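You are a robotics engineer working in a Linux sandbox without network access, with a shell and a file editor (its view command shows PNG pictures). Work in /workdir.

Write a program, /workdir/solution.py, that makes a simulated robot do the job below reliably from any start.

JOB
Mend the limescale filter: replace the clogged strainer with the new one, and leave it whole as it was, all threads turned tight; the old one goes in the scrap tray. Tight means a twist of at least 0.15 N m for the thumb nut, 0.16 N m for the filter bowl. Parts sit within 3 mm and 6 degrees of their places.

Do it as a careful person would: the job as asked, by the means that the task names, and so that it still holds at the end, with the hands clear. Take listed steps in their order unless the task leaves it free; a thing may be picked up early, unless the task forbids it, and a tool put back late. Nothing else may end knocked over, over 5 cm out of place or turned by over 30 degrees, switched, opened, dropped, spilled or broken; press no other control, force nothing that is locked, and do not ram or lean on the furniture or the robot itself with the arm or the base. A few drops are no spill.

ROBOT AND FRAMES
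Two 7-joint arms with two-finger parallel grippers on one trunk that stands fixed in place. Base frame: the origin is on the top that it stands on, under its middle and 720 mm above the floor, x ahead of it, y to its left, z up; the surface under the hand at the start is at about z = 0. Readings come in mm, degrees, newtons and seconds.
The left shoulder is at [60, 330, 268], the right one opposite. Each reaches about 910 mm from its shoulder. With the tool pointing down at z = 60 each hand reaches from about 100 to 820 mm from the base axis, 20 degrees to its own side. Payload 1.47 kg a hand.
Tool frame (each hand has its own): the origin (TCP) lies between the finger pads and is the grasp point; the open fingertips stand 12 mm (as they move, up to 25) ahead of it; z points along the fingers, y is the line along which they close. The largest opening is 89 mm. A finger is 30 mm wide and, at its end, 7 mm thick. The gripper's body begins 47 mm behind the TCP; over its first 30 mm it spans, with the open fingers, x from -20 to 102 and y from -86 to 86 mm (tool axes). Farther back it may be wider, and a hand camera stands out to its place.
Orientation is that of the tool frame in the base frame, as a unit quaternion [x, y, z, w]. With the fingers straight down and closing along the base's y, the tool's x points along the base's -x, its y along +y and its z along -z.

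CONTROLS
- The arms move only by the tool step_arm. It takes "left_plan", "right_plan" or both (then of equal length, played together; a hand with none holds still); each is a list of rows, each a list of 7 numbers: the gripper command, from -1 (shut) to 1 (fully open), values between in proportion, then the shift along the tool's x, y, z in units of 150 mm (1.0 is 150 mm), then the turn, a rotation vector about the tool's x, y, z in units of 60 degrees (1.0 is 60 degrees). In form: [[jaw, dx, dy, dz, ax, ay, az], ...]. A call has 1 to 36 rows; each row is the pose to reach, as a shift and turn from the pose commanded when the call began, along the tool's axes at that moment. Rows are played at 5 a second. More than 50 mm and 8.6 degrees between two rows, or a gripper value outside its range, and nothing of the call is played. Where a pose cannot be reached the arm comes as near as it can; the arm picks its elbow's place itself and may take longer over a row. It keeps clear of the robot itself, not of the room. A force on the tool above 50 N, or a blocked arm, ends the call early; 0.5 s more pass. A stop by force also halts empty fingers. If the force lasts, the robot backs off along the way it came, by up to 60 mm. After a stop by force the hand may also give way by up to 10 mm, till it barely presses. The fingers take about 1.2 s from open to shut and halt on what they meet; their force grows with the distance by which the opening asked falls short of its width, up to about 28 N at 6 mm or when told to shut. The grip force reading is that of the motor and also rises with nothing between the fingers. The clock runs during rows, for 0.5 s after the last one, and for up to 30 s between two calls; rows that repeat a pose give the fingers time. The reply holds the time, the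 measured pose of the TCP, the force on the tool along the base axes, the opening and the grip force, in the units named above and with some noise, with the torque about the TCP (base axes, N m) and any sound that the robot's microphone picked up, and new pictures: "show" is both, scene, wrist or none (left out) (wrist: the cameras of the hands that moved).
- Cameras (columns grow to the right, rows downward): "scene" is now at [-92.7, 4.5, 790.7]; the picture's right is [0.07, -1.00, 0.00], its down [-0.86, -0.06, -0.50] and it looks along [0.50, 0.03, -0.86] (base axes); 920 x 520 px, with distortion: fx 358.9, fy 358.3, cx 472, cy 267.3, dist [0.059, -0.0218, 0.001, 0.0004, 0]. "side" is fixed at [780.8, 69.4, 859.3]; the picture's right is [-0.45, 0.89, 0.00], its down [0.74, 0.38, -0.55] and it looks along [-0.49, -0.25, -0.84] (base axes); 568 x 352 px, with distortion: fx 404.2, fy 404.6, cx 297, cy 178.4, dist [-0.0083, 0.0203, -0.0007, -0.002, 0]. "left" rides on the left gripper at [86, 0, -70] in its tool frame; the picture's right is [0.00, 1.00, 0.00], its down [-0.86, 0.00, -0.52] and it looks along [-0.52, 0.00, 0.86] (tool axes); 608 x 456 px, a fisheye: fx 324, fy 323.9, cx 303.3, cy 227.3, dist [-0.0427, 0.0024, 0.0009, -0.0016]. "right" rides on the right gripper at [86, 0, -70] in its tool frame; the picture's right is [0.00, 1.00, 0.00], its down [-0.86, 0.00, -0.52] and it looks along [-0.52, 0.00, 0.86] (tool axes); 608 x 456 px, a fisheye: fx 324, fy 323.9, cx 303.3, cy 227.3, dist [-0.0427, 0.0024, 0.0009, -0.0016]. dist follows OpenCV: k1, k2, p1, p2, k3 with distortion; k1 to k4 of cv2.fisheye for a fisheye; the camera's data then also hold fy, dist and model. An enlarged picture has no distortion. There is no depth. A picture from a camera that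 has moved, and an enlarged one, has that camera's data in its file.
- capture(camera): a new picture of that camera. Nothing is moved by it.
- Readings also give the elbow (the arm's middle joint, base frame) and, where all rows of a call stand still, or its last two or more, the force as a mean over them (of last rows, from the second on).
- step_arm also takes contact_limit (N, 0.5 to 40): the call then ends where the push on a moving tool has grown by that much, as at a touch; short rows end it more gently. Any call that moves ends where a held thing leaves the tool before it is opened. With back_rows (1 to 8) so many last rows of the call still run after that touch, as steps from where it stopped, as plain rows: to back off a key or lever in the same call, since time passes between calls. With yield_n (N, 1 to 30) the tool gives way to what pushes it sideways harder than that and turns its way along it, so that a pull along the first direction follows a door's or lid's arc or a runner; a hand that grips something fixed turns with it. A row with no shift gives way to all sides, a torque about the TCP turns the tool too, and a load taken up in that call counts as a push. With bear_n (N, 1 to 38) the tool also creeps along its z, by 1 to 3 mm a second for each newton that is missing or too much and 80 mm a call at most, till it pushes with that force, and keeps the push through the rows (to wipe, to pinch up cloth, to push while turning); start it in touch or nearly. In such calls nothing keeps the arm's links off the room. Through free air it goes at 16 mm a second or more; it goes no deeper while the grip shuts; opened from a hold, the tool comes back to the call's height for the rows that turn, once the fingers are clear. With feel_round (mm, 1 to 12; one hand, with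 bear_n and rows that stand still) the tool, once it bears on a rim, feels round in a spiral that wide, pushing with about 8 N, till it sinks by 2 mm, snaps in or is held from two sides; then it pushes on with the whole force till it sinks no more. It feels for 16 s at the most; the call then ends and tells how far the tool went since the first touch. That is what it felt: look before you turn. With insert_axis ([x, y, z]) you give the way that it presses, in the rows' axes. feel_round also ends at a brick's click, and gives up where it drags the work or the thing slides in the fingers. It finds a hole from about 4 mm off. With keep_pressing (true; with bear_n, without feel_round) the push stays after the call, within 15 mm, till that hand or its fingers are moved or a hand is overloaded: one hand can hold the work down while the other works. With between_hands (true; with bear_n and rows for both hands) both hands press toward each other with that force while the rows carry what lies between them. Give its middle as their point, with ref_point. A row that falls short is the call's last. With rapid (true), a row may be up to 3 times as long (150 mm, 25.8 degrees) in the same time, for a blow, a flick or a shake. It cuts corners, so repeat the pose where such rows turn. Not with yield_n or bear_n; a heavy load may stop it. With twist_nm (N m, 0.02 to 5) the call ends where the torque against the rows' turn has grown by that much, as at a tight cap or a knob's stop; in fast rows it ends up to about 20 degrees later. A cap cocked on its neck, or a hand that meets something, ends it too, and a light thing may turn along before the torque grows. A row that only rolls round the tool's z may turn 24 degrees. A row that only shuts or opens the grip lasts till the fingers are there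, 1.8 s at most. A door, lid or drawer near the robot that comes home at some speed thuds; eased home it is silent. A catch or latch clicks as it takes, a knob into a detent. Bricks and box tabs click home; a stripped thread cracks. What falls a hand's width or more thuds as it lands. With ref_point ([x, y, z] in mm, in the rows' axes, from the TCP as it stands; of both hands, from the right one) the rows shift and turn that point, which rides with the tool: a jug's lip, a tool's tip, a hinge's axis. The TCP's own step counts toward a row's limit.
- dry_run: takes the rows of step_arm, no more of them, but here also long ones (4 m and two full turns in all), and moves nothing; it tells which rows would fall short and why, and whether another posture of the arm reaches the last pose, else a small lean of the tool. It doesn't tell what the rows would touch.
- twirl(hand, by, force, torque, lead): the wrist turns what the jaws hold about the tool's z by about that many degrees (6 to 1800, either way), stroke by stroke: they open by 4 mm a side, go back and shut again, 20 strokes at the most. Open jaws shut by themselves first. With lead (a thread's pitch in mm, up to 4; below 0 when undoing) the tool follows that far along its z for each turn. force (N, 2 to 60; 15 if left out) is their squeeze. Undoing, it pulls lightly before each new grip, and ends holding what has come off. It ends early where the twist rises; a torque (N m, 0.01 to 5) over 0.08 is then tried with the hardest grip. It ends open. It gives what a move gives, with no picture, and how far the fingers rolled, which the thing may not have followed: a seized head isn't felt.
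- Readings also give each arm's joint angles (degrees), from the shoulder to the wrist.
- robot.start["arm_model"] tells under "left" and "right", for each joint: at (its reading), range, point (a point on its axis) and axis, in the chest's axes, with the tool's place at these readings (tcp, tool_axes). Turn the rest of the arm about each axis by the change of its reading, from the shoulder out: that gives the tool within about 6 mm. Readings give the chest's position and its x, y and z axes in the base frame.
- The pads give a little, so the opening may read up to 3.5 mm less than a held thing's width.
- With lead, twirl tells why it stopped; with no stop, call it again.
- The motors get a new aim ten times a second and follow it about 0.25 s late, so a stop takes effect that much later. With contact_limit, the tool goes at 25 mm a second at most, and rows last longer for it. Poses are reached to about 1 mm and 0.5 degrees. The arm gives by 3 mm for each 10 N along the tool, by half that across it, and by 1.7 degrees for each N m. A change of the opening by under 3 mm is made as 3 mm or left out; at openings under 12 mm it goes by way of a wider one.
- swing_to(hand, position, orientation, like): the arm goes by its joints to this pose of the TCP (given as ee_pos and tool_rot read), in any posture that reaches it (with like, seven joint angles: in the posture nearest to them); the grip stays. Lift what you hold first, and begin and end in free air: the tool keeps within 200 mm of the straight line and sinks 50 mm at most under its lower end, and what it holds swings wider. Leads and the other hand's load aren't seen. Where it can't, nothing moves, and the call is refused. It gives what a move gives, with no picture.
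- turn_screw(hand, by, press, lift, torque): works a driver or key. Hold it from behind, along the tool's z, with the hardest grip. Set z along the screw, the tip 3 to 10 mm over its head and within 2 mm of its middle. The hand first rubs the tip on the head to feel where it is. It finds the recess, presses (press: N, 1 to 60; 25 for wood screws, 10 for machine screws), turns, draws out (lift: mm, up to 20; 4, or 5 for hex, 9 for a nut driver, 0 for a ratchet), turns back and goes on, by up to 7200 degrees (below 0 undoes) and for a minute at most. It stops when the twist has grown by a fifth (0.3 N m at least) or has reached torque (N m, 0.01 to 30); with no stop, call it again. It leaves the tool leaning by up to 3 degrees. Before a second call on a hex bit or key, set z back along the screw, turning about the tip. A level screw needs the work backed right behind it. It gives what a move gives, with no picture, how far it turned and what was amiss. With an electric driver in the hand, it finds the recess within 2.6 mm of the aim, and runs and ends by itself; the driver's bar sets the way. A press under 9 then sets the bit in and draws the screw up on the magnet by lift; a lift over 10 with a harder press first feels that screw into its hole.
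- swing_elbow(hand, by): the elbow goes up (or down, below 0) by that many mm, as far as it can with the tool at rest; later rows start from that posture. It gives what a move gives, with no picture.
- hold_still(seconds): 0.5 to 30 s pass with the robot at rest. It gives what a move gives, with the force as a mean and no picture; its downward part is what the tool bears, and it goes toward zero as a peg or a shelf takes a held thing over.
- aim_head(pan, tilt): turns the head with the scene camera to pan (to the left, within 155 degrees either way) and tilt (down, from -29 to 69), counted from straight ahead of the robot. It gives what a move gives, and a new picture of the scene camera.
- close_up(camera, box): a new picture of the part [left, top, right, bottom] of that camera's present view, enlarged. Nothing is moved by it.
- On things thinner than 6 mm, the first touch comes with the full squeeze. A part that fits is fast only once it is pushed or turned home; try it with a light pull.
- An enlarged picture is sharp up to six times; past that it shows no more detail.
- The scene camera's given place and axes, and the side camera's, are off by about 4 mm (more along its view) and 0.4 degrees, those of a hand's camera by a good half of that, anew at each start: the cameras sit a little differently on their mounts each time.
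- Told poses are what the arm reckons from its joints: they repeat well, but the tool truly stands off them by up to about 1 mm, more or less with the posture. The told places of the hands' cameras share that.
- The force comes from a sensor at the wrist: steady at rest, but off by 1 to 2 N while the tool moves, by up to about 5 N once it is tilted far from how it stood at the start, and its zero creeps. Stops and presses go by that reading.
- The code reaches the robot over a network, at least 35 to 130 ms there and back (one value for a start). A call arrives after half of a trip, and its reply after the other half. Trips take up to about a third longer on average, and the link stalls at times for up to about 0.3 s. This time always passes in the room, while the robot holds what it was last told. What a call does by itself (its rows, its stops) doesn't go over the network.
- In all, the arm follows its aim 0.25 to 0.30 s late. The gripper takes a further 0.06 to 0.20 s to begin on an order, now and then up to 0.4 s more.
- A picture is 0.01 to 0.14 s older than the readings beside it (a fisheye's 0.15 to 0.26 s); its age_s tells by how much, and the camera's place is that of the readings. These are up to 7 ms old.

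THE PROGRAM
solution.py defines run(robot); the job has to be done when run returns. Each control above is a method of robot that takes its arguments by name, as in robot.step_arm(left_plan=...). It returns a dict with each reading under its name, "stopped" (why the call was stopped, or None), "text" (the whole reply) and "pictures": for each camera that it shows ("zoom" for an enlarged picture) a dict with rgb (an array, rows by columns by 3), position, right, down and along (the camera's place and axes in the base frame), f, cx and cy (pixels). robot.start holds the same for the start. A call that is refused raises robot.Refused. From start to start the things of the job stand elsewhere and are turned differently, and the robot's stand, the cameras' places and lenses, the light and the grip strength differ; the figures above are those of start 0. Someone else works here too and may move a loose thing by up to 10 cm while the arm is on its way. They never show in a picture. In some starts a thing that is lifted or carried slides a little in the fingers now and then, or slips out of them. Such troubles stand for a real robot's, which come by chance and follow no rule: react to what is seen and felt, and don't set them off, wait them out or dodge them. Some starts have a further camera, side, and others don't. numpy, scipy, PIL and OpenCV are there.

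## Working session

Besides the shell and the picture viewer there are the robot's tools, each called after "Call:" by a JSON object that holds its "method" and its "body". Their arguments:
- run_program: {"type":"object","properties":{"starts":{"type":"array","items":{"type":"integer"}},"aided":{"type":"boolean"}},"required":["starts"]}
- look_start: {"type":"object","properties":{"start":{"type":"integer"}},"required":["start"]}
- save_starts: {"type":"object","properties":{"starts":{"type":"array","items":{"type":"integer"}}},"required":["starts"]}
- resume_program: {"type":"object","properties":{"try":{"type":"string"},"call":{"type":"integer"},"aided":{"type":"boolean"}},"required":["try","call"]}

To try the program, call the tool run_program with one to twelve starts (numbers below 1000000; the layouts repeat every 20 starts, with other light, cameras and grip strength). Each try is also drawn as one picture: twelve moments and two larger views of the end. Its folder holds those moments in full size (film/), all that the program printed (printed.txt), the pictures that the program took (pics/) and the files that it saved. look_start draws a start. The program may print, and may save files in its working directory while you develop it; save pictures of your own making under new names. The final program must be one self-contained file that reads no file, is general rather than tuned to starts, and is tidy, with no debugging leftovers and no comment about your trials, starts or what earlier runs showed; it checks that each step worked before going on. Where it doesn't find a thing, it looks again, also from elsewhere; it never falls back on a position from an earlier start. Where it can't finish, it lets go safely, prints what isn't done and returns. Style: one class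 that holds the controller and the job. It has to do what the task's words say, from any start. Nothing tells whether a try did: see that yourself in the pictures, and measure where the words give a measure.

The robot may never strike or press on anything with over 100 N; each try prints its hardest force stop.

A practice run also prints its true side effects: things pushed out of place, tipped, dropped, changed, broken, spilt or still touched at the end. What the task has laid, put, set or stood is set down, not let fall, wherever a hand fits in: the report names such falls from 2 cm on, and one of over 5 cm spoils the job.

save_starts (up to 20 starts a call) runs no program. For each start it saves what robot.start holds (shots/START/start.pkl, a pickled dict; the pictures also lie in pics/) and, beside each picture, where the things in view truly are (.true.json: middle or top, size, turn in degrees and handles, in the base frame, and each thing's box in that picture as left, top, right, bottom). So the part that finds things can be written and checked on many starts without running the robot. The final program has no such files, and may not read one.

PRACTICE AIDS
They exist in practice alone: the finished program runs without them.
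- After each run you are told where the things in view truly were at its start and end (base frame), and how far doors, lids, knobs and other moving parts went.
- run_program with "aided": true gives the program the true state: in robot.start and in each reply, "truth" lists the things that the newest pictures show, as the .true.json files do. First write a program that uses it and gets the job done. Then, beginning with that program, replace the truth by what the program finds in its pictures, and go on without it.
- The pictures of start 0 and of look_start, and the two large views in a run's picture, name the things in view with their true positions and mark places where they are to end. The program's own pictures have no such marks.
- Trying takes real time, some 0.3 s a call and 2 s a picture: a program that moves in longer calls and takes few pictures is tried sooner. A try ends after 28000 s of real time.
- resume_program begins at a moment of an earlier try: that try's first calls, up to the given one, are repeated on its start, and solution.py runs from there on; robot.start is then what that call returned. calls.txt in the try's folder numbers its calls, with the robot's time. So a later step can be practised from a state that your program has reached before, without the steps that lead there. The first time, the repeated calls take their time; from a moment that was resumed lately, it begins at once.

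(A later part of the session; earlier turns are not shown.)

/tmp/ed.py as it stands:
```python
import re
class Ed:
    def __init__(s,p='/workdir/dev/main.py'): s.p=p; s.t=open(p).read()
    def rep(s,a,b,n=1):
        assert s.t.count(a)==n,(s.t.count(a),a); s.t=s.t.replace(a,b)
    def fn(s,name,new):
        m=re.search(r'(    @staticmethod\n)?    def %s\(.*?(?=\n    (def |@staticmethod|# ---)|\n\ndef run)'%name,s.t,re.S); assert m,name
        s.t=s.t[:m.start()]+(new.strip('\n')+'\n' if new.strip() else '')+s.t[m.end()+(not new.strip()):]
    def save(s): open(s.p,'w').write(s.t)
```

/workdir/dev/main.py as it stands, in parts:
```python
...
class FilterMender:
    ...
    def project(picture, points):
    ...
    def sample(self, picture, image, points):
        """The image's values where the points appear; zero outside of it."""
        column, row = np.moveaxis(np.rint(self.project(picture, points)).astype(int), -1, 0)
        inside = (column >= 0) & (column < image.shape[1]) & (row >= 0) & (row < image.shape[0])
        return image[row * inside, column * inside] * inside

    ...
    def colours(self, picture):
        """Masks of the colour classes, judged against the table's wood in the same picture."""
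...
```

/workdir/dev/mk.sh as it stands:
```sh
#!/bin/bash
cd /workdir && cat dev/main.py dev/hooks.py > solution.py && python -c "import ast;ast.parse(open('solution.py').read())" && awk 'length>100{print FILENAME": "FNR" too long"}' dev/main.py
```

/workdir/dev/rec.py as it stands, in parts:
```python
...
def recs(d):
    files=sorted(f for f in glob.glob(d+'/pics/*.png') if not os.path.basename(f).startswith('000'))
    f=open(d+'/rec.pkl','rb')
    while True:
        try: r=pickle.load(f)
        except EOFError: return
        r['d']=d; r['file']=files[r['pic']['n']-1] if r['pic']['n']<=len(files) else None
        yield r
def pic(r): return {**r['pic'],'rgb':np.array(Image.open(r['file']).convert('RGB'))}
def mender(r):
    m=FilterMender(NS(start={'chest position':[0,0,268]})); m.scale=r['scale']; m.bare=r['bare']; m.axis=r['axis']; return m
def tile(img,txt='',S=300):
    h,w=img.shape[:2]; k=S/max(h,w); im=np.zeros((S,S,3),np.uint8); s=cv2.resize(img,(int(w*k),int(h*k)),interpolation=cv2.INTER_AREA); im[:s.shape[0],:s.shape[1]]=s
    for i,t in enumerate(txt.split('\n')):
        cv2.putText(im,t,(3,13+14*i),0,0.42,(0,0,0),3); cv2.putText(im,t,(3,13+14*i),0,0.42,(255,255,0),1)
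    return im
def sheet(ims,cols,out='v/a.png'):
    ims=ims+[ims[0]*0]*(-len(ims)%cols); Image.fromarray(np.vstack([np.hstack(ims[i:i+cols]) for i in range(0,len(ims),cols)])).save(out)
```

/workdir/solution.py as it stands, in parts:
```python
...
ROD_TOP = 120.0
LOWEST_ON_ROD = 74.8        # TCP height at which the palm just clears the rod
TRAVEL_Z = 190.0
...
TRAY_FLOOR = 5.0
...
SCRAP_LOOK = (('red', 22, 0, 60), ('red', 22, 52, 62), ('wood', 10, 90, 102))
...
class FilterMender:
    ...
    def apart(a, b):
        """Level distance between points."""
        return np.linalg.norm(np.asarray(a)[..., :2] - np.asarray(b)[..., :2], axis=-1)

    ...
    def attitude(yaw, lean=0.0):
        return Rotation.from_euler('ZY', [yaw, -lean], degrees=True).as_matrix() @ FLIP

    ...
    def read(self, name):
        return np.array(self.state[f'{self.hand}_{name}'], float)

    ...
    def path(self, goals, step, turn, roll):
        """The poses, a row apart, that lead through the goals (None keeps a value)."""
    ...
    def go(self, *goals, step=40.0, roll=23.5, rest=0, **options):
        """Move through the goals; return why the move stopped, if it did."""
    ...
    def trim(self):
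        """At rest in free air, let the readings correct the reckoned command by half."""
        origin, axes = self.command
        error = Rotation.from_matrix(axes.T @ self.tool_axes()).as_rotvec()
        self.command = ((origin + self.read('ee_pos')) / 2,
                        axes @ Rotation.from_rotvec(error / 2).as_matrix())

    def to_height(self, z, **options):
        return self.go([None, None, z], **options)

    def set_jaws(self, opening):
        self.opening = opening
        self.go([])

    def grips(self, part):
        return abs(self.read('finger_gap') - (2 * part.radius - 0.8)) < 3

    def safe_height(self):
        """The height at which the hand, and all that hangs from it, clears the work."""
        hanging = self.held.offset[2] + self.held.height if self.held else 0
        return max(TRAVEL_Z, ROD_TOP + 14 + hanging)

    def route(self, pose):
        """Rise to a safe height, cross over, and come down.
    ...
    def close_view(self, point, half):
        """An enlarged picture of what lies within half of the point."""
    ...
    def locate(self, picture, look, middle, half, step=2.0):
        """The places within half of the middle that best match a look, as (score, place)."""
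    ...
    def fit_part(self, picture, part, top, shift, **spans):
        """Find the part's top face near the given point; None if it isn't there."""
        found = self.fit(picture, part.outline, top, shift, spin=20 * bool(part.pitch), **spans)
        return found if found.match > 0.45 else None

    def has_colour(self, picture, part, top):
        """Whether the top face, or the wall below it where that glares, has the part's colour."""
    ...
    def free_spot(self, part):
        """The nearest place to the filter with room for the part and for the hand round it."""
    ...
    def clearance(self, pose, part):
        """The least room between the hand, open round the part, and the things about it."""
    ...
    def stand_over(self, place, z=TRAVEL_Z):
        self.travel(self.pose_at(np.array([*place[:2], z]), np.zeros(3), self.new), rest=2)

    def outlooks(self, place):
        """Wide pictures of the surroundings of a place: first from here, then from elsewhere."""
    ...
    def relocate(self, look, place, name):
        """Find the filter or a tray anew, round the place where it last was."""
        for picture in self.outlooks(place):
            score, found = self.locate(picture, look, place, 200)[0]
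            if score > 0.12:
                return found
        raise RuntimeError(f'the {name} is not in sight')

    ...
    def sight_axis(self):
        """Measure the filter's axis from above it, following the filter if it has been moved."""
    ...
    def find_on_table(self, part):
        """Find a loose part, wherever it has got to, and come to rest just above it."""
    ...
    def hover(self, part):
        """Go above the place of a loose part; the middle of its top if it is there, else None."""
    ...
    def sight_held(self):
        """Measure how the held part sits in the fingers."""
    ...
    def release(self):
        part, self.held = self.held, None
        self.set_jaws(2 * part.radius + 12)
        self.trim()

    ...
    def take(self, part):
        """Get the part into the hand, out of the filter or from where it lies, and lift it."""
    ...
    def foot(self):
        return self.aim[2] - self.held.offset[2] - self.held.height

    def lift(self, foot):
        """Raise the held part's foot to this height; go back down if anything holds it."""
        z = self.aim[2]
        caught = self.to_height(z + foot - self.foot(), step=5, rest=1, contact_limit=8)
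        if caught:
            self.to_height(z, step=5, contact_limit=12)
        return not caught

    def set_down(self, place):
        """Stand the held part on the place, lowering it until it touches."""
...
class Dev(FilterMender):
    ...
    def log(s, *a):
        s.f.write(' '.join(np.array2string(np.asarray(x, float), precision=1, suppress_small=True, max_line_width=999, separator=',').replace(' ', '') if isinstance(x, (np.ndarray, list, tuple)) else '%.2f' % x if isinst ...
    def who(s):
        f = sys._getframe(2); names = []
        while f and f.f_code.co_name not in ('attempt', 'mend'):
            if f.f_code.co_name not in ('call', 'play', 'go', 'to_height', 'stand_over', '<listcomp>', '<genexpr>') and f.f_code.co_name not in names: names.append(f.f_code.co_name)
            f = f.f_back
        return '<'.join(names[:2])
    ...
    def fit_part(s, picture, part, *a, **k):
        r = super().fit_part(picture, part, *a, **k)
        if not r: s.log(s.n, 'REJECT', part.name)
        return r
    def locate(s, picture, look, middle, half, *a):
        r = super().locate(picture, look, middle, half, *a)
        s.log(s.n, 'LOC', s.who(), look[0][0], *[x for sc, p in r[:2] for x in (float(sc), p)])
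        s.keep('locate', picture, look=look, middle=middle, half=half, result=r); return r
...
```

View /workdir/v/a.png

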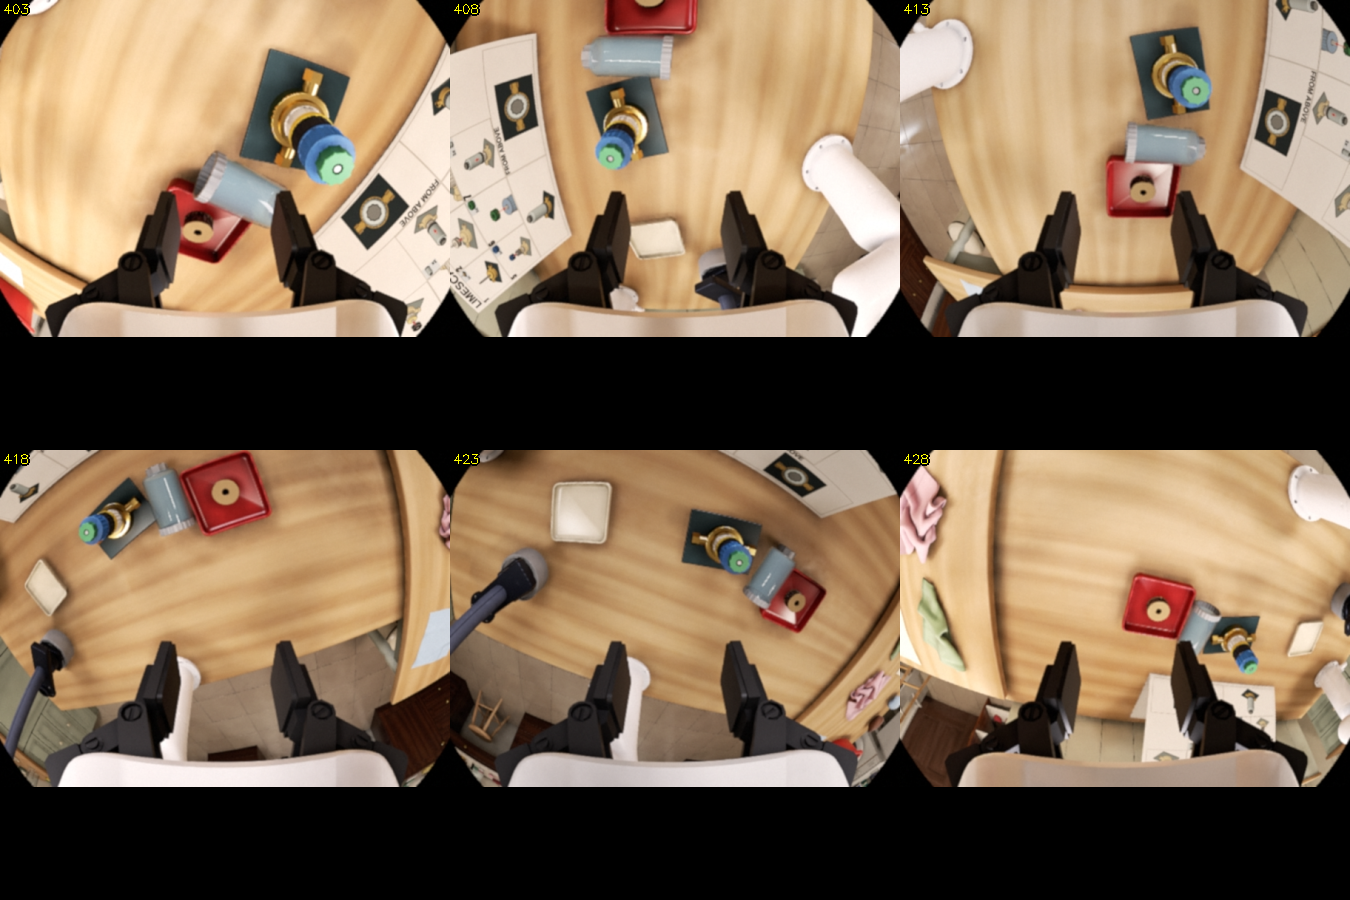

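```bash
cd /workdir && cat > /tmp/e2.py <<'E'
import sys; sys.path.insert(0,'/tmp')
from ed import Ed
e=Ed()
e.rep("""        self.tried_spots = []
        self.held = None
""","""        self.tried_spots, self.failed_poses = [], []
        self.held = None
""")
e.rep("""        if rest and not options:
            self.trim()""","""        if rest:
            self.trim()""")
e.rep("""        if miss > 4 or 'feel_round' in options:
""","""        if miss > 4:
""")
e.rep("""        if (miss > 12 or stopped) and not options:
""","""        if not options if stopped else miss > 12:
""")
e.fn('travel','''
    def travel(self, pose, rest=1):
        """Go to the pose by a safe route, feeling the way down once among the things."""
        clear = self.safe_height() - 20
        low = pose[2] < clear
        self.go(*self.route([*pose[:2], max(pose[2], clear), *pose[3:]]), rest=0 if low else rest)
        if low and self.go(pose, step=5, rest=rest, contact_limit=6):
            raise RuntimeError('something is in the way of the hand')
''')
e.rep('''    def clearance(self, pose, part):
        """The least room between the hand, open round the part, and the things about it."""''','''    def crowding(self, pose, part):
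        """By how much the things about the hand, open round the part, leave it too little room."""''')
e.rep("""            things += [(self.axis, 70, 26), (self.axis, 24, ROD_TOP)]""","""            things += [(self.axis, 65, 23), (self.axis, 33, 34), (self.axis, 23, ROD_TOP)]""")
e.rep("""        return np.min([*room, margin + hull[:, 2] / 2.2])
""","""        return np.maximum(20 - np.min([*room, margin + hull[:, 2] / 2.2], axis=1), 0).sum()

    def likeness_to_failures(self, pose):
        return sum(np.exp(-(self.apart(pose, failed) / 40) ** 2 - ((pose[4] - failed[4]) / 20) ** 2
                          - 4 * np.sin(np.radians(pose[3] - failed[3])) ** 2)
                   for failed in self.failed_poses)
""")
e.rep("""                        - 10 * min(self.clearance(pose, part), 20)
""","""                        + 10 * self.crowding(pose, part) + 200 * self.likeness_to_failures(pose)
""")
e.fn('find_in_filter','''
    def find_in_filter(self, part):
        """Look into the filter; the middle of the part's top if it is there, else None."""
        home = part.seat + part.height
        self.stand_over(self.axis)
        if part is self.bowl:
            top = self.axis + [0, 0, home + 4]
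            found = self.fit_part(self.close_view(top, 38), part, top, (10, 10, 8))
            if found and self.apart(found.point, self.axis) > 2:
                self.axis = found.point * [1, 1, 0]
            return found and self.axis + [0, 0, found.point[2]]
        picture = self.sight_axis()
        eye = picture['position']
        for rise in (0, 6) if part.pitch else (0, 12, (ROD_TOP - part.seat) / 2):
            found = self.fit_part(picture, part, self.axis + [0, 0, home + rise],
                                  (2, 1.5, rise + 4), tilt=(min(rise, 10),) * 2)
            if found:
                slope = (found.point[2] - eye[2]) / self.apart(eye, found.point)
                z = eye[2] + slope * self.apart(eye, self.axis)
                if z > home - 4:
                    return self.axis + [0, 0, z]
        return None
''')
e.fn('find_on_table','''
    def search(self, part):
        """Find a part that has gone astray, and come to rest just above it."""
        last = (self.axis if part.place is None else part.place) * [1, 1, 0]
        for picture in self.outlooks(last):
            for score, place in self.locate(picture, part.look, last, 440):
                if score < 0.03 or self.apart(place, self.axis) < 30:
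                    continue
                top = place + [0, 0, part.height + 3]
                close = self.close_view(top, 50)
                found = self.fit_part(close, part, top, (20, 20, 4))
                if found and self.has_colour(close, part, found.point):
                    part.place = found.point - [0, 0, part.height]
                    top = self.hover(part)
                    if top is not None:
                        return top
                    break
        raise RuntimeError(f'the {part.name} is not in sight')
''')
e.rep("""            if self.aim[2] > pose[2] + 3:
                raise RuntimeError(f'the fingers met""","""            if self.aim[2] > pose[2] + part.depth - 4:
                raise RuntimeError(f'the fingers met""")
e.rep("""        top = self.find_in_filter(part) if part.place is None else None
        if top is None:
            if part.place is None:
                part.place = self.axis.copy()
            top = self.find_on_table(part)
""","""        top = self.find_in_filter(part) if part.place is None else self.hover(part)
        if top is None:
            top = self.search(part)
""")
e.fn('lower_onto_filter','''
    def lower_onto_filter(self, foot):
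        """Thread the held part over the rod and lower it until its foot is at this height.

        Where it catches on a step of the rod, it is tried a little to one side after another.
        """
        part = self.held
        self.stand_over(self.axis, self.safe_height())
        self.sight_axis()
        self.check_hold(2.0)
        middle = (self.axis - self.attitude(self.aim[3]) @ part.offset)[:2]
        self.go(middle, [None, None, self.aim[2] - self.foot() + ROD_TOP + 8], step=15, rest=2)
        for count in range(10):
            end = max(self.aim[2] - self.foot() + foot - 3, LOWEST_ON_ROD)
            self.to_height(end, step=5, contact_limit=4)
            if self.foot() > foot + 1.5 and self.aim[2] > LOWEST_ON_ROD + 1.5:
                self.sight_held()
            if self.foot() < foot + 2.5 or self.aim[2] < LOWEST_ON_ROD + 1.5:
                part.place = None
                return
            nudge = (1 + count / 10) * self.attitude(self.aim[3] + 180 + 137.5 * count)[:2, 0]
            self.go([None, None, self.aim[2] + 3], middle + nudge, rest=1)
        raise RuntimeError(f'the {part.name} does not go down over the rod')
''')
e.fn('recover','''
    def recover(self):
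        """After a setback: set aside what is held, if it comes free, and draw the hand back."""
        part = self.held
        if self.aim[2] < TRAVEL_Z - 20 and self.apart(self.aim, self.axis) > 15:
            self.failed_poses.append(self.aim.copy())
        if part and not self.grips(part):
            part.place = None
            self.release()
        elif part and (self.foot() > ROD_TOP or self.lift(ROD_TOP + 10)):
            self.set_down(self.free_spot(part))
        elif part:
            self.release()
        elif self.opening == 0:
            self.set_jaws(min(self.read('finger_gap') + 14, 89))
        self.to_height(max(self.aim[2], TRAVEL_Z), step=20)
''')
e.rep("""            raise RuntimeError(f'the {part.name} is caught on something')
        self.sight_held()
""","""            raise RuntimeError(f'the {part.name} is caught on something')
        part.place = None
        self.sight_held()
""")
e.rep("""                part.place = None
                return
            nudge""","""                return
            nudge""")
e.fn('discard','''
    def discard(self, part):
        self.take(part)
        self.set_down(self.find_scrap_tray() + [0, 0, TRAY_FLOOR])
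        if self.apart(part.place, self.find_scrap_tray()) > 25:
            raise RuntimeError(f'the {part.name} is not in the scrap tray')
''')
e.rep('''    def calibrate(self):''','''    def find_scrap_tray(self):
        self.stand_over(self.scrap)
        self.scrap = self.relocate(SCRAP_LOOK, self.scrap, 'scrap tray')
        return self.scrap

    def calibrate(self):''')
e.rep("and place where its foot is (None: in the filter).","and place where its foot is, if it stands loose.")
e.save()
E
python /tmp/e2.py && cat > dev/drop.py <<'E'

class Drop(Dev):
    P = 0.3; BOWL = False; ERR = 1.0; MOST = 6
    def play(s, poses, options):
        if not hasattr(s, 'rng'): s.rng = np.random.default_rng(int(abs(s.axis[0] * 1000 + s.state['time'] * 77))); s.drops = 0; s.dropped = []
        s.cut = None
        if s.held and not options and len(poses) > 6 and s.who().startswith('travel') and (s.BOWL or s.held is not s.bowl) and s.rng.random() < s.P and s.drops < s.MOST and s.dropped.count(s.held.name) < 2:
            s.cut = s.rng.integers(0, len(poses) - 1); s.drops += 1; s.dropped.append(s.held.name); s.log(s.n, 'TROUBLE', 'DROP', s.held.name, poses[s.cut])
        try: return super().play(poses, options)
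        finally: s.cut = None
    cut = None
    def plan(s, poses):
        p = super().plan(poses)
        if s.cut is not None:
            for row in list(p.values())[0][s.cut:]: row[0] = (2 * s.held.radius + 10) / 44.5 - 1
        return p
    def check_hold(s, most):
        super().check_hold(most)
        if most == 2.0:
            a = s.rng.random() * 6.28; s.axis = s.axis + s.ERR * np.array([np.cos(a), np.sin(a), 0]) * (not s.held.pitch)
Dev = Drop
E
dev/mk.sh && cat dev/drop.py >> solution.py && python -c "import solution"
```

```text
(no output)
```

Call:
{"method": "run_program", "body": {"starts": [110,111,113,114,115,117], "aided": true}}

```text
start 110: the program crashed; ended at 0 s after 0 calls; force stops 0; side effects: none; picture: runs/019_start110/film.png
truly, at the start (base frame, mm): filter head middle [295.0, -76.0, 60.0], turned -68.0 degrees; new strainer middle [176.0, 53.0, 16.0], turned -47.0 degrees; spacer disc middle [295.0, -76.0, 60.0], turned -68.0 degrees; carbon cartridge middle [295.0, -76.0, 75.0], turned -68.0 degrees; softener cartridge middle [295.0, -76.0, 97.0], turned -68.0 degrees; thumb nut middle [295.0, -76.0, 114.0], turned -68.0 degrees; filter bowl middle [295.0, -76.0, 84.0], turned -68.0 degrees; clogged strainer middle [295.0, -76.0, 45.0], turned -68.0 degrees; filter scrap tray top [488.0, -267.0, 5.0], turned -45.0 degrees; limescale filter leaflet middle [508.0, 72.0, 133.0], turned -50.0 degrees; scrap tray middle [488.0, -267.0, 13.0], turned -45.0 degrees; spares tray middle [176.0, 53.0, 8.0], turned -47.0 degrees
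truly, at the end (base frame, mm): filter head middle [295.0, -76.0, 60.0], turned -68.0 degrees; new strainer middle [176.0, 53.0, 16.0], turned -47.0 degrees; spacer disc middle [295.0, -76.0, 60.0], turned -68.0 degrees; carbon cartridge middle [295.0, -76.0, 75.0], turned -68.0 degrees; softener cartridge middle [295.0, -76.0, 97.0], turned -68.0 degrees; thumb nut middle [295.0, -76.0, 114.0], turned -68.0 degrees; filter bowl middle [295.0, -76.0, 84.0], turned -68.0 degrees; clogged strainer middle [295.0, -76.0, 45.0], turned -68.0 degrees; filter scrap tray top [488.0, -267.0, 5.0], turned -45.0 degrees; limescale filter leaflet middle [508.0, 72.0, 133.0], turned -50.0 degrees; scrap tray middle [488.0, -267.0, 13.0], turned -45.0 degrees; spares tray middle [176.0, 53.0, 8.0], turned -47.0 degrees
Traceback (most recent call last):
  File "solution.py", line 1039, in run
    try: d.mend()
         ~~~~~~^^
  File "solution.py", line 955, in mend
    self.survey()
    ~~~~~~~~~~~^^
  File "solution.py", line 466, in survey
    self.park(hand, swing)
    ~~~~~~~~~^^^^^^^^^^^^^
  File "solution.py", line 288, in park
    self.go([*(shoulder + self.attitude(self.bearing(self.aim))[:, 0] * span)[:2], PARK_Z])
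    ~~~~~~~^^^^^^^^^^^^^^^^^^^^^^^^^^^^^^^^^^^^^^^^^^^^^^^^^^^^^^^^^^^^^^^^^^^^^^^^^^^^^^^^
  File "solution.py", line 205, in go
    stopped = self.play(poses[first:first + 36], options)
  File "solution.py", line 1046, in play
    if not hasattr(s, 'rng'): s.rng = np.random.default_rng(int(abs(s.axis[0] * 1000 + s.state['time'] * 77))); s.drops = 0; s.dropped = []
                                                                    ~~~~~~^^^
TypeError: 'NoneType' object is not subscriptable

start 111: the program crashed; ended at 0 s after 0 calls; force stops 0; side effects: none; picture: runs/019_start111/film.png
truly, at the start (base frame, mm): filter head middle [313.0, -90.0, 60.0], turned -56.0 degrees; new strainer middle [203.0, 18.0, 16.0], turned -53.0 degrees; spacer disc middle [313.0, -90.0, 60.0], turned -56.0 degrees; carbon cartridge middle [313.0, -90.0, 75.0], turned -56.0 degrees; softener cartridge middle [313.0, -90.0, 97.0], turned -56.0 degrees; thumb nut middle [313.0, -90.0, 114.0], turned -56.0 degrees; filter bowl middle [313.0, -90.0, 84.0], turned -56.0 degrees; clogged strainer middle [313.0, -90.0, 45.0], turned -56.0 degrees; filter scrap tray top [517.0, -272.0, 5.0], turned -41.0 degrees; limescale filter leaflet middle [522.0, 65.0, 133.0], turned -40.0 degrees; scrap tray middle [517.0, -272.0, 13.0], turned -41.0 degrees; spares tray middle [203.0, 18.0, 8.0], turned -53.0 degrees
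truly, at the end (base frame, mm): filter head middle [313.0, -90.0, 60.0], turned -56.0 degrees; new strainer middle [203.0, 18.0, 16.0], turned -53.0 degrees; spacer disc middle [313.0, -90.0, 60.0], turned -56.0 degrees; carbon cartridge middle [313.0, -90.0, 75.0], turned -56.0 degrees; softener cartridge middle [313.0, -90.0, 97.0], turned -56.0 degrees; thumb nut middle [313.0, -90.0, 114.0], turned -56.0 degrees; filter bowl middle [313.0, -90.0, 84.0], turned -56.0 degrees; clogged strainer middle [313.0, -90.0, 45.0], turned -56.0 degrees; filter scrap tray top [517.0, -272.0, 5.0], turned -41.0 degrees; limescale filter leaflet middle [522.0, 65.0, 133.0], turned -40.0 degrees; scrap tray middle [517.0, -272.0, 13.0], turned -41.0 degrees; spares tray middle [203.0, 18.0, 8.0], turned -53.0 degrees
Traceback (most recent call last):
  File "solution.py", line 1039, in run
    try: d.mend()
         ~~~~~~^^
  File "solution.py", line 955, in mend
    self.survey()
    ~~~~~~~~~~~^^
  File "solution.py", line 466, in survey
    self.park(hand, swing)
    ~~~~~~~~~^^^^^^^^^^^^^
  File "solution.py", line 288, in park
    self.go([*(shoulder + self.attitude(self.bearing(self.aim))[:, 0] * span)[:2], PARK_Z])
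    ~~~~~~~^^^^^^^^^^^^^^^^^^^^^^^^^^^^^^^^^^^^^^^^^^^^^^^^^^^^^^^^^^^^^^^^^^^^^^^^^^^^^^^^
  File "solution.py", line 205, in go
    stopped = self.play(poses[first:first + 36], options)
  File "solution.py", line 1046, in play
    if not hasattr(s, 'rng'): s.rng = np.random.default_rng(int(abs(s.axis[0] * 1000 + s.state['time'] * 77))); s.drops = 0; s.dropped = []
                                                                    ~~~~~~^^^
TypeError: 'NoneType' object is not subscriptable

start 113: the program crashed; ended at 0 s after 0 calls; force stops 0; side effects: none; picture: runs/019_start113/film.png
truly, at the start (base frame, mm): filter head middle [215.0, 144.0, 60.0], turned -100.0 degrees; new strainer middle [297.0, 338.0, 16.0], turned -73.0 degrees; spacer disc middle [215.0, 144.0, 60.0], turned -100.0 degrees; carbon cartridge middle [215.0, 144.0, 75.0], turned -100.0 degrees; softener cartridge middle [215.0, 144.0, 97.0], turned -100.0 degrees; thumb nut middle [215.0, 144.0, 114.0], turned -100.0 degrees; filter bowl middle [215.0, 144.0, 84.0], turned -100.0 degrees; clogged strainer middle [215.0, 144.0, 45.0], turned -100.0 degrees; filter scrap tray top [328.0, -106.0, 5.0], turned -98.0 degrees; limescale filter leaflet middle [577.0, 164.0, 133.0], turned -90.0 degrees; spares tray middle [297.0, 338.0, 8.0], turned -73.0 degrees; scrap tray middle [328.0, -106.0, 13.0], turned -98.0 degrees
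truly, at the end (base frame, mm): filter head middle [215.0, 144.0, 60.0], turned -100.0 degrees; new strainer middle [297.0, 338.0, 16.0], turned -73.0 degrees; spacer disc middle [215.0, 144.0, 60.0], turned -100.0 degrees; carbon cartridge middle [215.0, 144.0, 75.0], turned -100.0 degrees; softener cartridge middle [215.0, 144.0, 97.0], turned -100.0 degrees; thumb nut middle [215.0, 144.0, 114.0], turned -100.0 degrees; filter bowl middle [215.0, 144.0, 84.0], turned -100.0 degrees; clogged strainer middle [215.0, 144.0, 45.0], turned -100.0 degrees; filter scrap tray top [328.0, -106.0, 5.0], turned -98.0 degrees; limescale filter leaflet middle [577.0, 164.0, 133.0], turned -90.0 degrees; spares tray middle [297.0, 338.0, 8.0], turned -73.0 degrees; scrap tray middle [328.0, -106.0, 13.0], turned -98.0 degrees
Traceback (most recent call last):
  File "solution.py", line 1039, in run
    try: d.mend()
         ~~~~~~^^
  File "solution.py", line 955, in mend
    self.survey()
    ~~~~~~~~~~~^^
  File "solution.py", line 466, in survey
    self.park(hand, swing)
    ~~~~~~~~~^^^^^^^^^^^^^
  File "solution.py", line 288, in park
    self.go([*(shoulder + self.attitude(self.bearing(self.aim))[:, 0] * span)[:2], PARK_Z])
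    ~~~~~~~^^^^^^^^^^^^^^^^^^^^^^^^^^^^^^^^^^^^^^^^^^^^^^^^^^^^^^^^^^^^^^^^^^^^^^^^^^^^^^^^
  File "solution.py", line 205, in go
    stopped = self.play(poses[first:first + 36], options)
  File "solution.py", line 1046, in play
    if not hasattr(s, 'rng'): s.rng = np.random.default_rng(int(abs(s.axis[0] * 1000 + s.state['time'] * 77))); s.drops = 0; s.dropped = []
                                                                    ~~~~~~^^^
TypeError: 'NoneType' object is not subscriptable

start 114: the program crashed; ended at 0 s after 0 calls; force stops 0; side effects: none; picture: runs/019_start114/film.png
truly, at the start (base frame, mm): filter head middle [217.0, 125.0, 60.0], turned -61.0 degrees; new strainer middle [261.0, 314.0, 16.0], turned -90.0 degrees; spacer disc middle [217.0, 125.0, 60.0], turned -61.0 degrees; carbon cartridge middle [217.0, 125.0, 75.0], turned -61.0 degrees; softener cartridge middle [217.0, 125.0, 97.0], turned -61.0 degrees; thumb nut middle [217.0, 125.0, 114.0], turned -61.0 degrees; filter bowl middle [217.0, 125.0, 84.0], turned -61.0 degrees; clogged strainer middle [217.0, 125.0, 45.0], turned -61.0 degrees; filter scrap tray top [278.0, -132.0, 5.0], turned -89.0 degrees; limescale filter leaflet middle [521.0, 99.0, 133.0], turned -86.0 degrees; spares tray middle [261.0, 314.0, 8.0], turned -90.0 degrees; scrap tray middle [278.0, -132.0, 13.0], turned -89.0 degrees
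truly, at the end (base frame, mm): filter head middle [217.0, 125.0, 60.0], turned -61.0 degrees; new strainer middle [261.0, 314.0, 16.0], turned -90.0 degrees; spacer disc middle [217.0, 125.0, 60.0], turned -61.0 degrees; carbon cartridge middle [217.0, 125.0, 75.0], turned -61.0 degrees; softener cartridge middle [217.0, 125.0, 97.0], turned -61.0 degrees; thumb nut middle [217.0, 125.0, 114.0], turned -61.0 degrees; filter bowl middle [217.0, 125.0, 84.0], turned -61.0 degrees; clogged strainer middle [217.0, 125.0, 45.0], turned -61.0 degrees; filter scrap tray top [278.0, -132.0, 5.0], turned -89.0 degrees; limescale filter leaflet middle [521.0, 99.0, 133.0], turned -86.0 degrees; spares tray middle [261.0, 314.0, 8.0], turned -90.0 degrees; scrap tray middle [278.0, -132.0, 13.0], turned -89.0 degrees
Traceback (most recent call last):
  File "solution.py", line 1039, in run
    try: d.mend()
         ~~~~~~^^
  File "solution.py", line 955, in mend
    self.survey()
    ~~~~~~~~~~~^^
  File "solution.py", line 466, in survey
    self.park(hand, swing)
    ~~~~~~~~~^^^^^^^^^^^^^
  File "solution.py", line 288, in park
    self.go([*(shoulder + self.attitude(self.bearing(self.aim))[:, 0] * span)[:2], PARK_Z])
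    ~~~~~~~^^^^^^^^^^^^^^^^^^^^^^^^^^^^^^^^^^^^^^^^^^^^^^^^^^^^^^^^^^^^^^^^^^^^^^^^^^^^^^^^
  File "solution.py", line 205, in go
    stopped = self.play(poses[first:first + 36], options)
  File "solution.py", line 1046, in play
    if not hasattr(s, 'rng'): s.rng = np.random.default_rng(int(abs(s.axis[0] * 1000 + s.state['time'] * 77))); s.drops = 0; s.dropped = []
                                                                    ~~~~~~^^^
TypeError: 'NoneType' object is not subscriptable

start 115: the program crashed; ended at 0 s after 0 calls; force stops 0; side effects: none; picture: runs/019_start115/film.png
truly, at the start (base frame, mm): filter head middle [417.0, -71.0, 60.0], turned -74.0 degrees; new strainer middle [377.0, 204.0, 16.0], turned -88.0 degrees; spacer disc middle [417.0, -71.0, 60.0], turned -74.0 degrees; carbon cartridge middle [417.0, -71.0, 75.0], turned -74.0 degrees; softener cartridge middle [417.0, -71.0, 97.0], turned -74.0 degrees; thumb nut middle [417.0, -71.0, 114.0], turned -74.0 degrees; filter bowl middle [417.0, -71.0, 84.0], turned -74.0 degrees; clogged strainer middle [417.0, -71.0, 45.0], turned -74.0 degrees; filter scrap tray top [376.0, -242.0, 5.0], turned -86.0 degrees; limescale filter leaflet middle [617.0, -13.0, 133.0], turned -94.0 degrees; spares tray middle [377.0, 204.0, 8.0], turned -88.0 degrees; scrap tray middle [376.0, -242.0, 13.0], turned -86.0 degrees; wet flannel middle [497.0, -730.0, 55.0], its own corners [[623.0, -712.0, 43.0], [536.0, -708.0, 43.0], [350.0, -761.0, 43.0], [543.0, -824.0, 44.0]], 49% lying open
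truly, at the end (base frame, mm): filter head middle [417.0, -71.0, 60.0], turned -74.0 degrees; new strainer middle [377.0, 204.0, 16.0], turned -88.0 degrees; spacer disc middle [417.0, -71.0, 60.0], turned -74.0 degrees; carbon cartridge middle [417.0, -71.0, 75.0], turned -74.0 degrees; softener cartridge middle [417.0, -71.0, 97.0], turned -74.0 degrees; thumb nut middle [417.0, -71.0, 114.0], turned -74.0 degrees; filter bowl middle [417.0, -71.0, 84.0], turned -74.0 degrees; clogged strainer middle [417.0, -71.0, 45.0], turned -74.0 degrees; filter scrap tray top [376.0, -242.0, 5.0], turned -86.0 degrees; limescale filter leaflet middle [617.0, -13.0, 133.0], turned -94.0 degrees; spares tray middle [377.0, 204.0, 8.0], turned -88.0 degrees; scrap tray middle [376.0, -242.0, 13.0], turned -86.0 degrees; wet flannel middle [497.0, -730.0, 55.0], its own corners [[623.0, -712.0, 43.0], [536.0, -708.0, 43.0], [350.0, -761.0, 43.0], [543.0, -824.0, 44.0]], 49% lying open
Traceback (most recent call last):
  File "solution.py", line 1039, in run
    try: d.mend()
         ~~~~~~^^
  File "solution.py", line 955, in mend
    self.survey()
    ~~~~~~~~~~~^^
  File "solution.py", line 466, in survey
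    self.park(hand, swing)
    ~~~~~~~~~^^^^^^^^^^^^^
  File "solution.py", line 288, in park
    self.go([*(shoulder + self.attitude(self.bearing(self.aim))[:, 0] * span)[:2], PARK_Z])
    ~~~~~~~^^^^^^^^^^^^^^^^^^^^^^^^^^^^^^^^^^^^^^^^^^^^^^^^^^^^^^^^^^^^^^^^^^^^^^^^^^^^^^^^
  File "solution.py", line 205, in go
    stopped = self.play(poses[first:first + 36], options)
  File "solution.py", line 1046, in play
    if not hasattr(s, 'rng'): s.rng = np.random.default_rng(int(abs(s.axis[0] * 1000 + s.state['time'] * 77))); s.drops = 0; s.dropped = []
                                                                    ~~~~~~^^^
TypeError: 'NoneType' object is not subscriptable

start 117: the program crashed; ended at 0 s after 0 calls; force stops 0; side effects: none; picture: runs/019_start117/film.png
truly, at the start (base frame, mm): filter head middle [406.0, -50.0, 60.0], turned -97.0 degrees; new strainer middle [354.0, 178.0, 16.0], turned -102.0 degrees; spacer disc middle [406.0, -50.0, 60.0], turned -97.0 degrees; carbon cartridge middle [406.0, -50.0, 75.0], turned -97.0 degrees; softener cartridge middle [406.0, -50.0, 97.0], turned -97.0 degrees; thumb nut middle [406.0, -50.0, 114.0], turned -97.0 degrees; filter bowl middle [406.0, -50.0, 84.0], turned -97.0 degrees; clogged strainer middle [406.0, -50.0, 45.0], turned -97.0 degrees; filter scrap tray top [360.0, -227.0, 5.0], turned -86.0 degrees; spares tray middle [354.0, 178.0, 8.0], turned -102.0 degrees; limescale filter leaflet middle [635.0, -20.0, 133.0], turned -91.0 degrees; scrap tray middle [360.0, -227.0, 13.0], turned -86.0 degrees
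truly, at the end (base frame, mm): filter head middle [406.0, -50.0, 60.0], turned -97.0 degrees; new strainer middle [354.0, 178.0, 16.0], turned -102.0 degrees; spacer disc middle [406.0, -50.0, 60.0], turned -97.0 degrees; carbon cartridge middle [406.0, -50.0, 75.0], turned -97.0 degrees; softener cartridge middle [406.0, -50.0, 97.0], turned -97.0 degrees; thumb nut middle [406.0, -50.0, 114.0], turned -97.0 degrees; filter bowl middle [406.0, -50.0, 84.0], turned -97.0 degrees; clogged strainer middle [406.0, -50.0, 45.0], turned -97.0 degrees; filter scrap tray top [360.0, -227.0, 5.0], turned -86.0 degrees; spares tray middle [354.0, 178.0, 8.0], turned -102.0 degrees; limescale filter leaflet middle [635.0, -20.0, 133.0], turned -91.0 degrees; scrap tray middle [360.0, -227.0, 13.0], turned -86.0 degrees
Traceback (most recent call last):
  File "solution.py", line 1039, in run
    try: d.mend()
         ~~~~~~^^
  File "solution.py", line 955, in mend
    self.survey()
    ~~~~~~~~~~~^^
  File "solution.py", line 466, in survey
    self.park(hand, swing)
    ~~~~~~~~~^^^^^^^^^^^^^
  File "solution.py", line 288, in park
    self.go([*(shoulder + self.attitude(self.bearing(self.aim))[:, 0] * span)[:2], PARK_Z])
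    ~~~~~~~^^^^^^^^^^^^^^^^^^^^^^^^^^^^^^^^^^^^^^^^^^^^^^^^^^^^^^^^^^^^^^^^^^^^^^^^^^^^^^^^
  File "solution.py", line 205, in go
    stopped = self.play(poses[first:first + 36], options)
  File "solution.py", line 1046, in play
    if not hasattr(s, 'rng'): s.rng = np.random.default_rng(int(abs(s.axis[0] * 1000 + s.state['time'] * 77))); s.drops = 0; s.dropped = []
                                                                    ~~~~~~^^^
TypeError: 'NoneType' object is not subscriptable
```

```bash
cd /workdir && sed -i "s/int(abs(s.axis\[0\] \* 1000 + s.state\['time'\] \* 77))/int(s.robot.start['pictures']['scene']['rgb'].sum())/" dev/drop.py && cat > /tmp/f1.py <<'E'
import sys; sys.path.insert(0,'dev')
from rec import *
ims=[];seen=set()
for r in recs('runs/017_start23'):
    if r['call']>397 and r['kind']=='fit' and r['call'] not in seen:
        p=pic(r); m=mender(r); px=m.project(p,[441,-191,30]); h,w=p['rgb'].shape[:2]
        if 0.1*w<px[0]<0.9*w and 0.1*h<px[1]<0.9*h and len(ims)<3: seen.add(r['call']); ims.append(tile(p['rgb'],str(r['call']),450))
if ims: sheet(ims,3)
print(seen)
# colour of the standing bowl's body in wide views
for d in sorted(glob.glob('runs/01[678]*')):
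    out=[]
    for r in recs(d):
        if r['kind']=='locate' and r['call']>100 and 'filter bowl' in r['truth']:
            p=pic(r); m=mender(r); c=np.array(r['truth']['filter bowl']['centre'])
            logs=np.log(cv2.GaussianBlur(p['rgb'].astype(np.float32),(0,0),.8)+8); R,G,B=np.moveaxis(logs,-1,0)
            pts=c+np.random.default_rng(0).uniform(-12,12,(200,3))
            v=[np.median(m.sample(p,x,pts)) for x in (R-G,G-B,G)]; w=[np.median(m.sample(p,x,m.bare)[m.sample(p,m.colours(p)['wood'],m.bare)>0]) for x in (R-G,G-B,G)]
            if v[2]>3.6: out.append(np.r_[v,w])
            if len(out)>1: break
    for o in out: print(d[5:],o,'hue %.0f chroma %.2f'%(np.degrees(np.arctan2(o[1],o[0])),np.hypot(o[0],o[1])))
E
python /tmp/f1.py
```

```text
{425, 402, 430}
016_start10 [-0.09  0.09  4.93  0.15  0.31  5.2 ] hue 134 chroma 0.12
016_start13 [-0.07  0.15  4.76  0.17  0.44  5.12] hue 115 chroma 0.17
016_start14 [-0.01  0.26  4.62  0.27  0.48  4.85] hue 91 chroma 0.26
016_start5 [-0.07  0.05  4.56  0.21  0.4   4.85] hue 146 chroma 0.09
017_start12 [-0.04  0.02  5.36  0.24  0.4   5.08] hue 157 chroma 0.04
017_start16 [-0.05  0.11  4.99  0.23  0.42  4.91] hue 115 chroma 0.12
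017_start17 [-0.07  0.06  4.85  0.2   0.35  5.04] hue 139 chroma 0.10
017_start18 [-0.06  0.04  5.06  0.23  0.39  4.9 ] hue 151 chroma 0.07
017_start19 [-0.12  0.07  4.9   0.15  0.35  5.02] hue 151 chroma 0.14
017_start19 [-0.03  0.02  4.96  0.12  0.34  5.15] hue 143 chroma 0.04
017_start20 [-0.03  0.08  5.07  0.34  0.48  4.56] hue 108 chroma 0.09
017_start23 [-0.08 -0.04  5.28  0.19  0.3   5.3 ] hue -157 chroma 0.09
017_start23 [-0.07 -0.02  5.23  0.19  0.32  5.21] hue -165 chroma 0.07
017_start31 [-0.03  0.16  4.89  0.23  0.43  5.01] hue 101 chroma 0.16
017_start6 [0.15 0.23 3.99 0.28 0.43 5.03] hue 56 chroma 0.28
017_start7 [0.04 0.22 4.58 0.25 0.4  4.93] hue 81 chroma 0.22
017_start8 [0.01 0.1  4.54 0.26 0.43 5.  ] hue 87 chroma 0.10
018_start102 [-0.06  0.1   5.03  0.23  0.42  5.09] hue 123 chroma 0.12
018_start103 [-0.13 -0.05  5.08  0.25  0.39  4.67] hue -161 chroma 0.14
018_start106 [0.01 0.14 4.21 0.24 0.44 4.85] hue 86 chroma 0.14
018_start12 [-0.06  0.02  5.24  0.31  0.43  4.88] hue 162 chroma 0.07
018_start19 [-0.12  0.06  4.9   0.15  0.35  5.01] hue 153 chroma 0.14
018_start4 [-0.04  0.03  5.19  0.21  0.37  5.01] hue 136 chroma 0.05
018_start8 [0.03 0.19 4.78 0.28 0.44 4.92] hue 81 chroma 0.20
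018_start8 [0.19 0.29 4.98 0.27 0.43 4.99] hue 57 chroma 0.35
```

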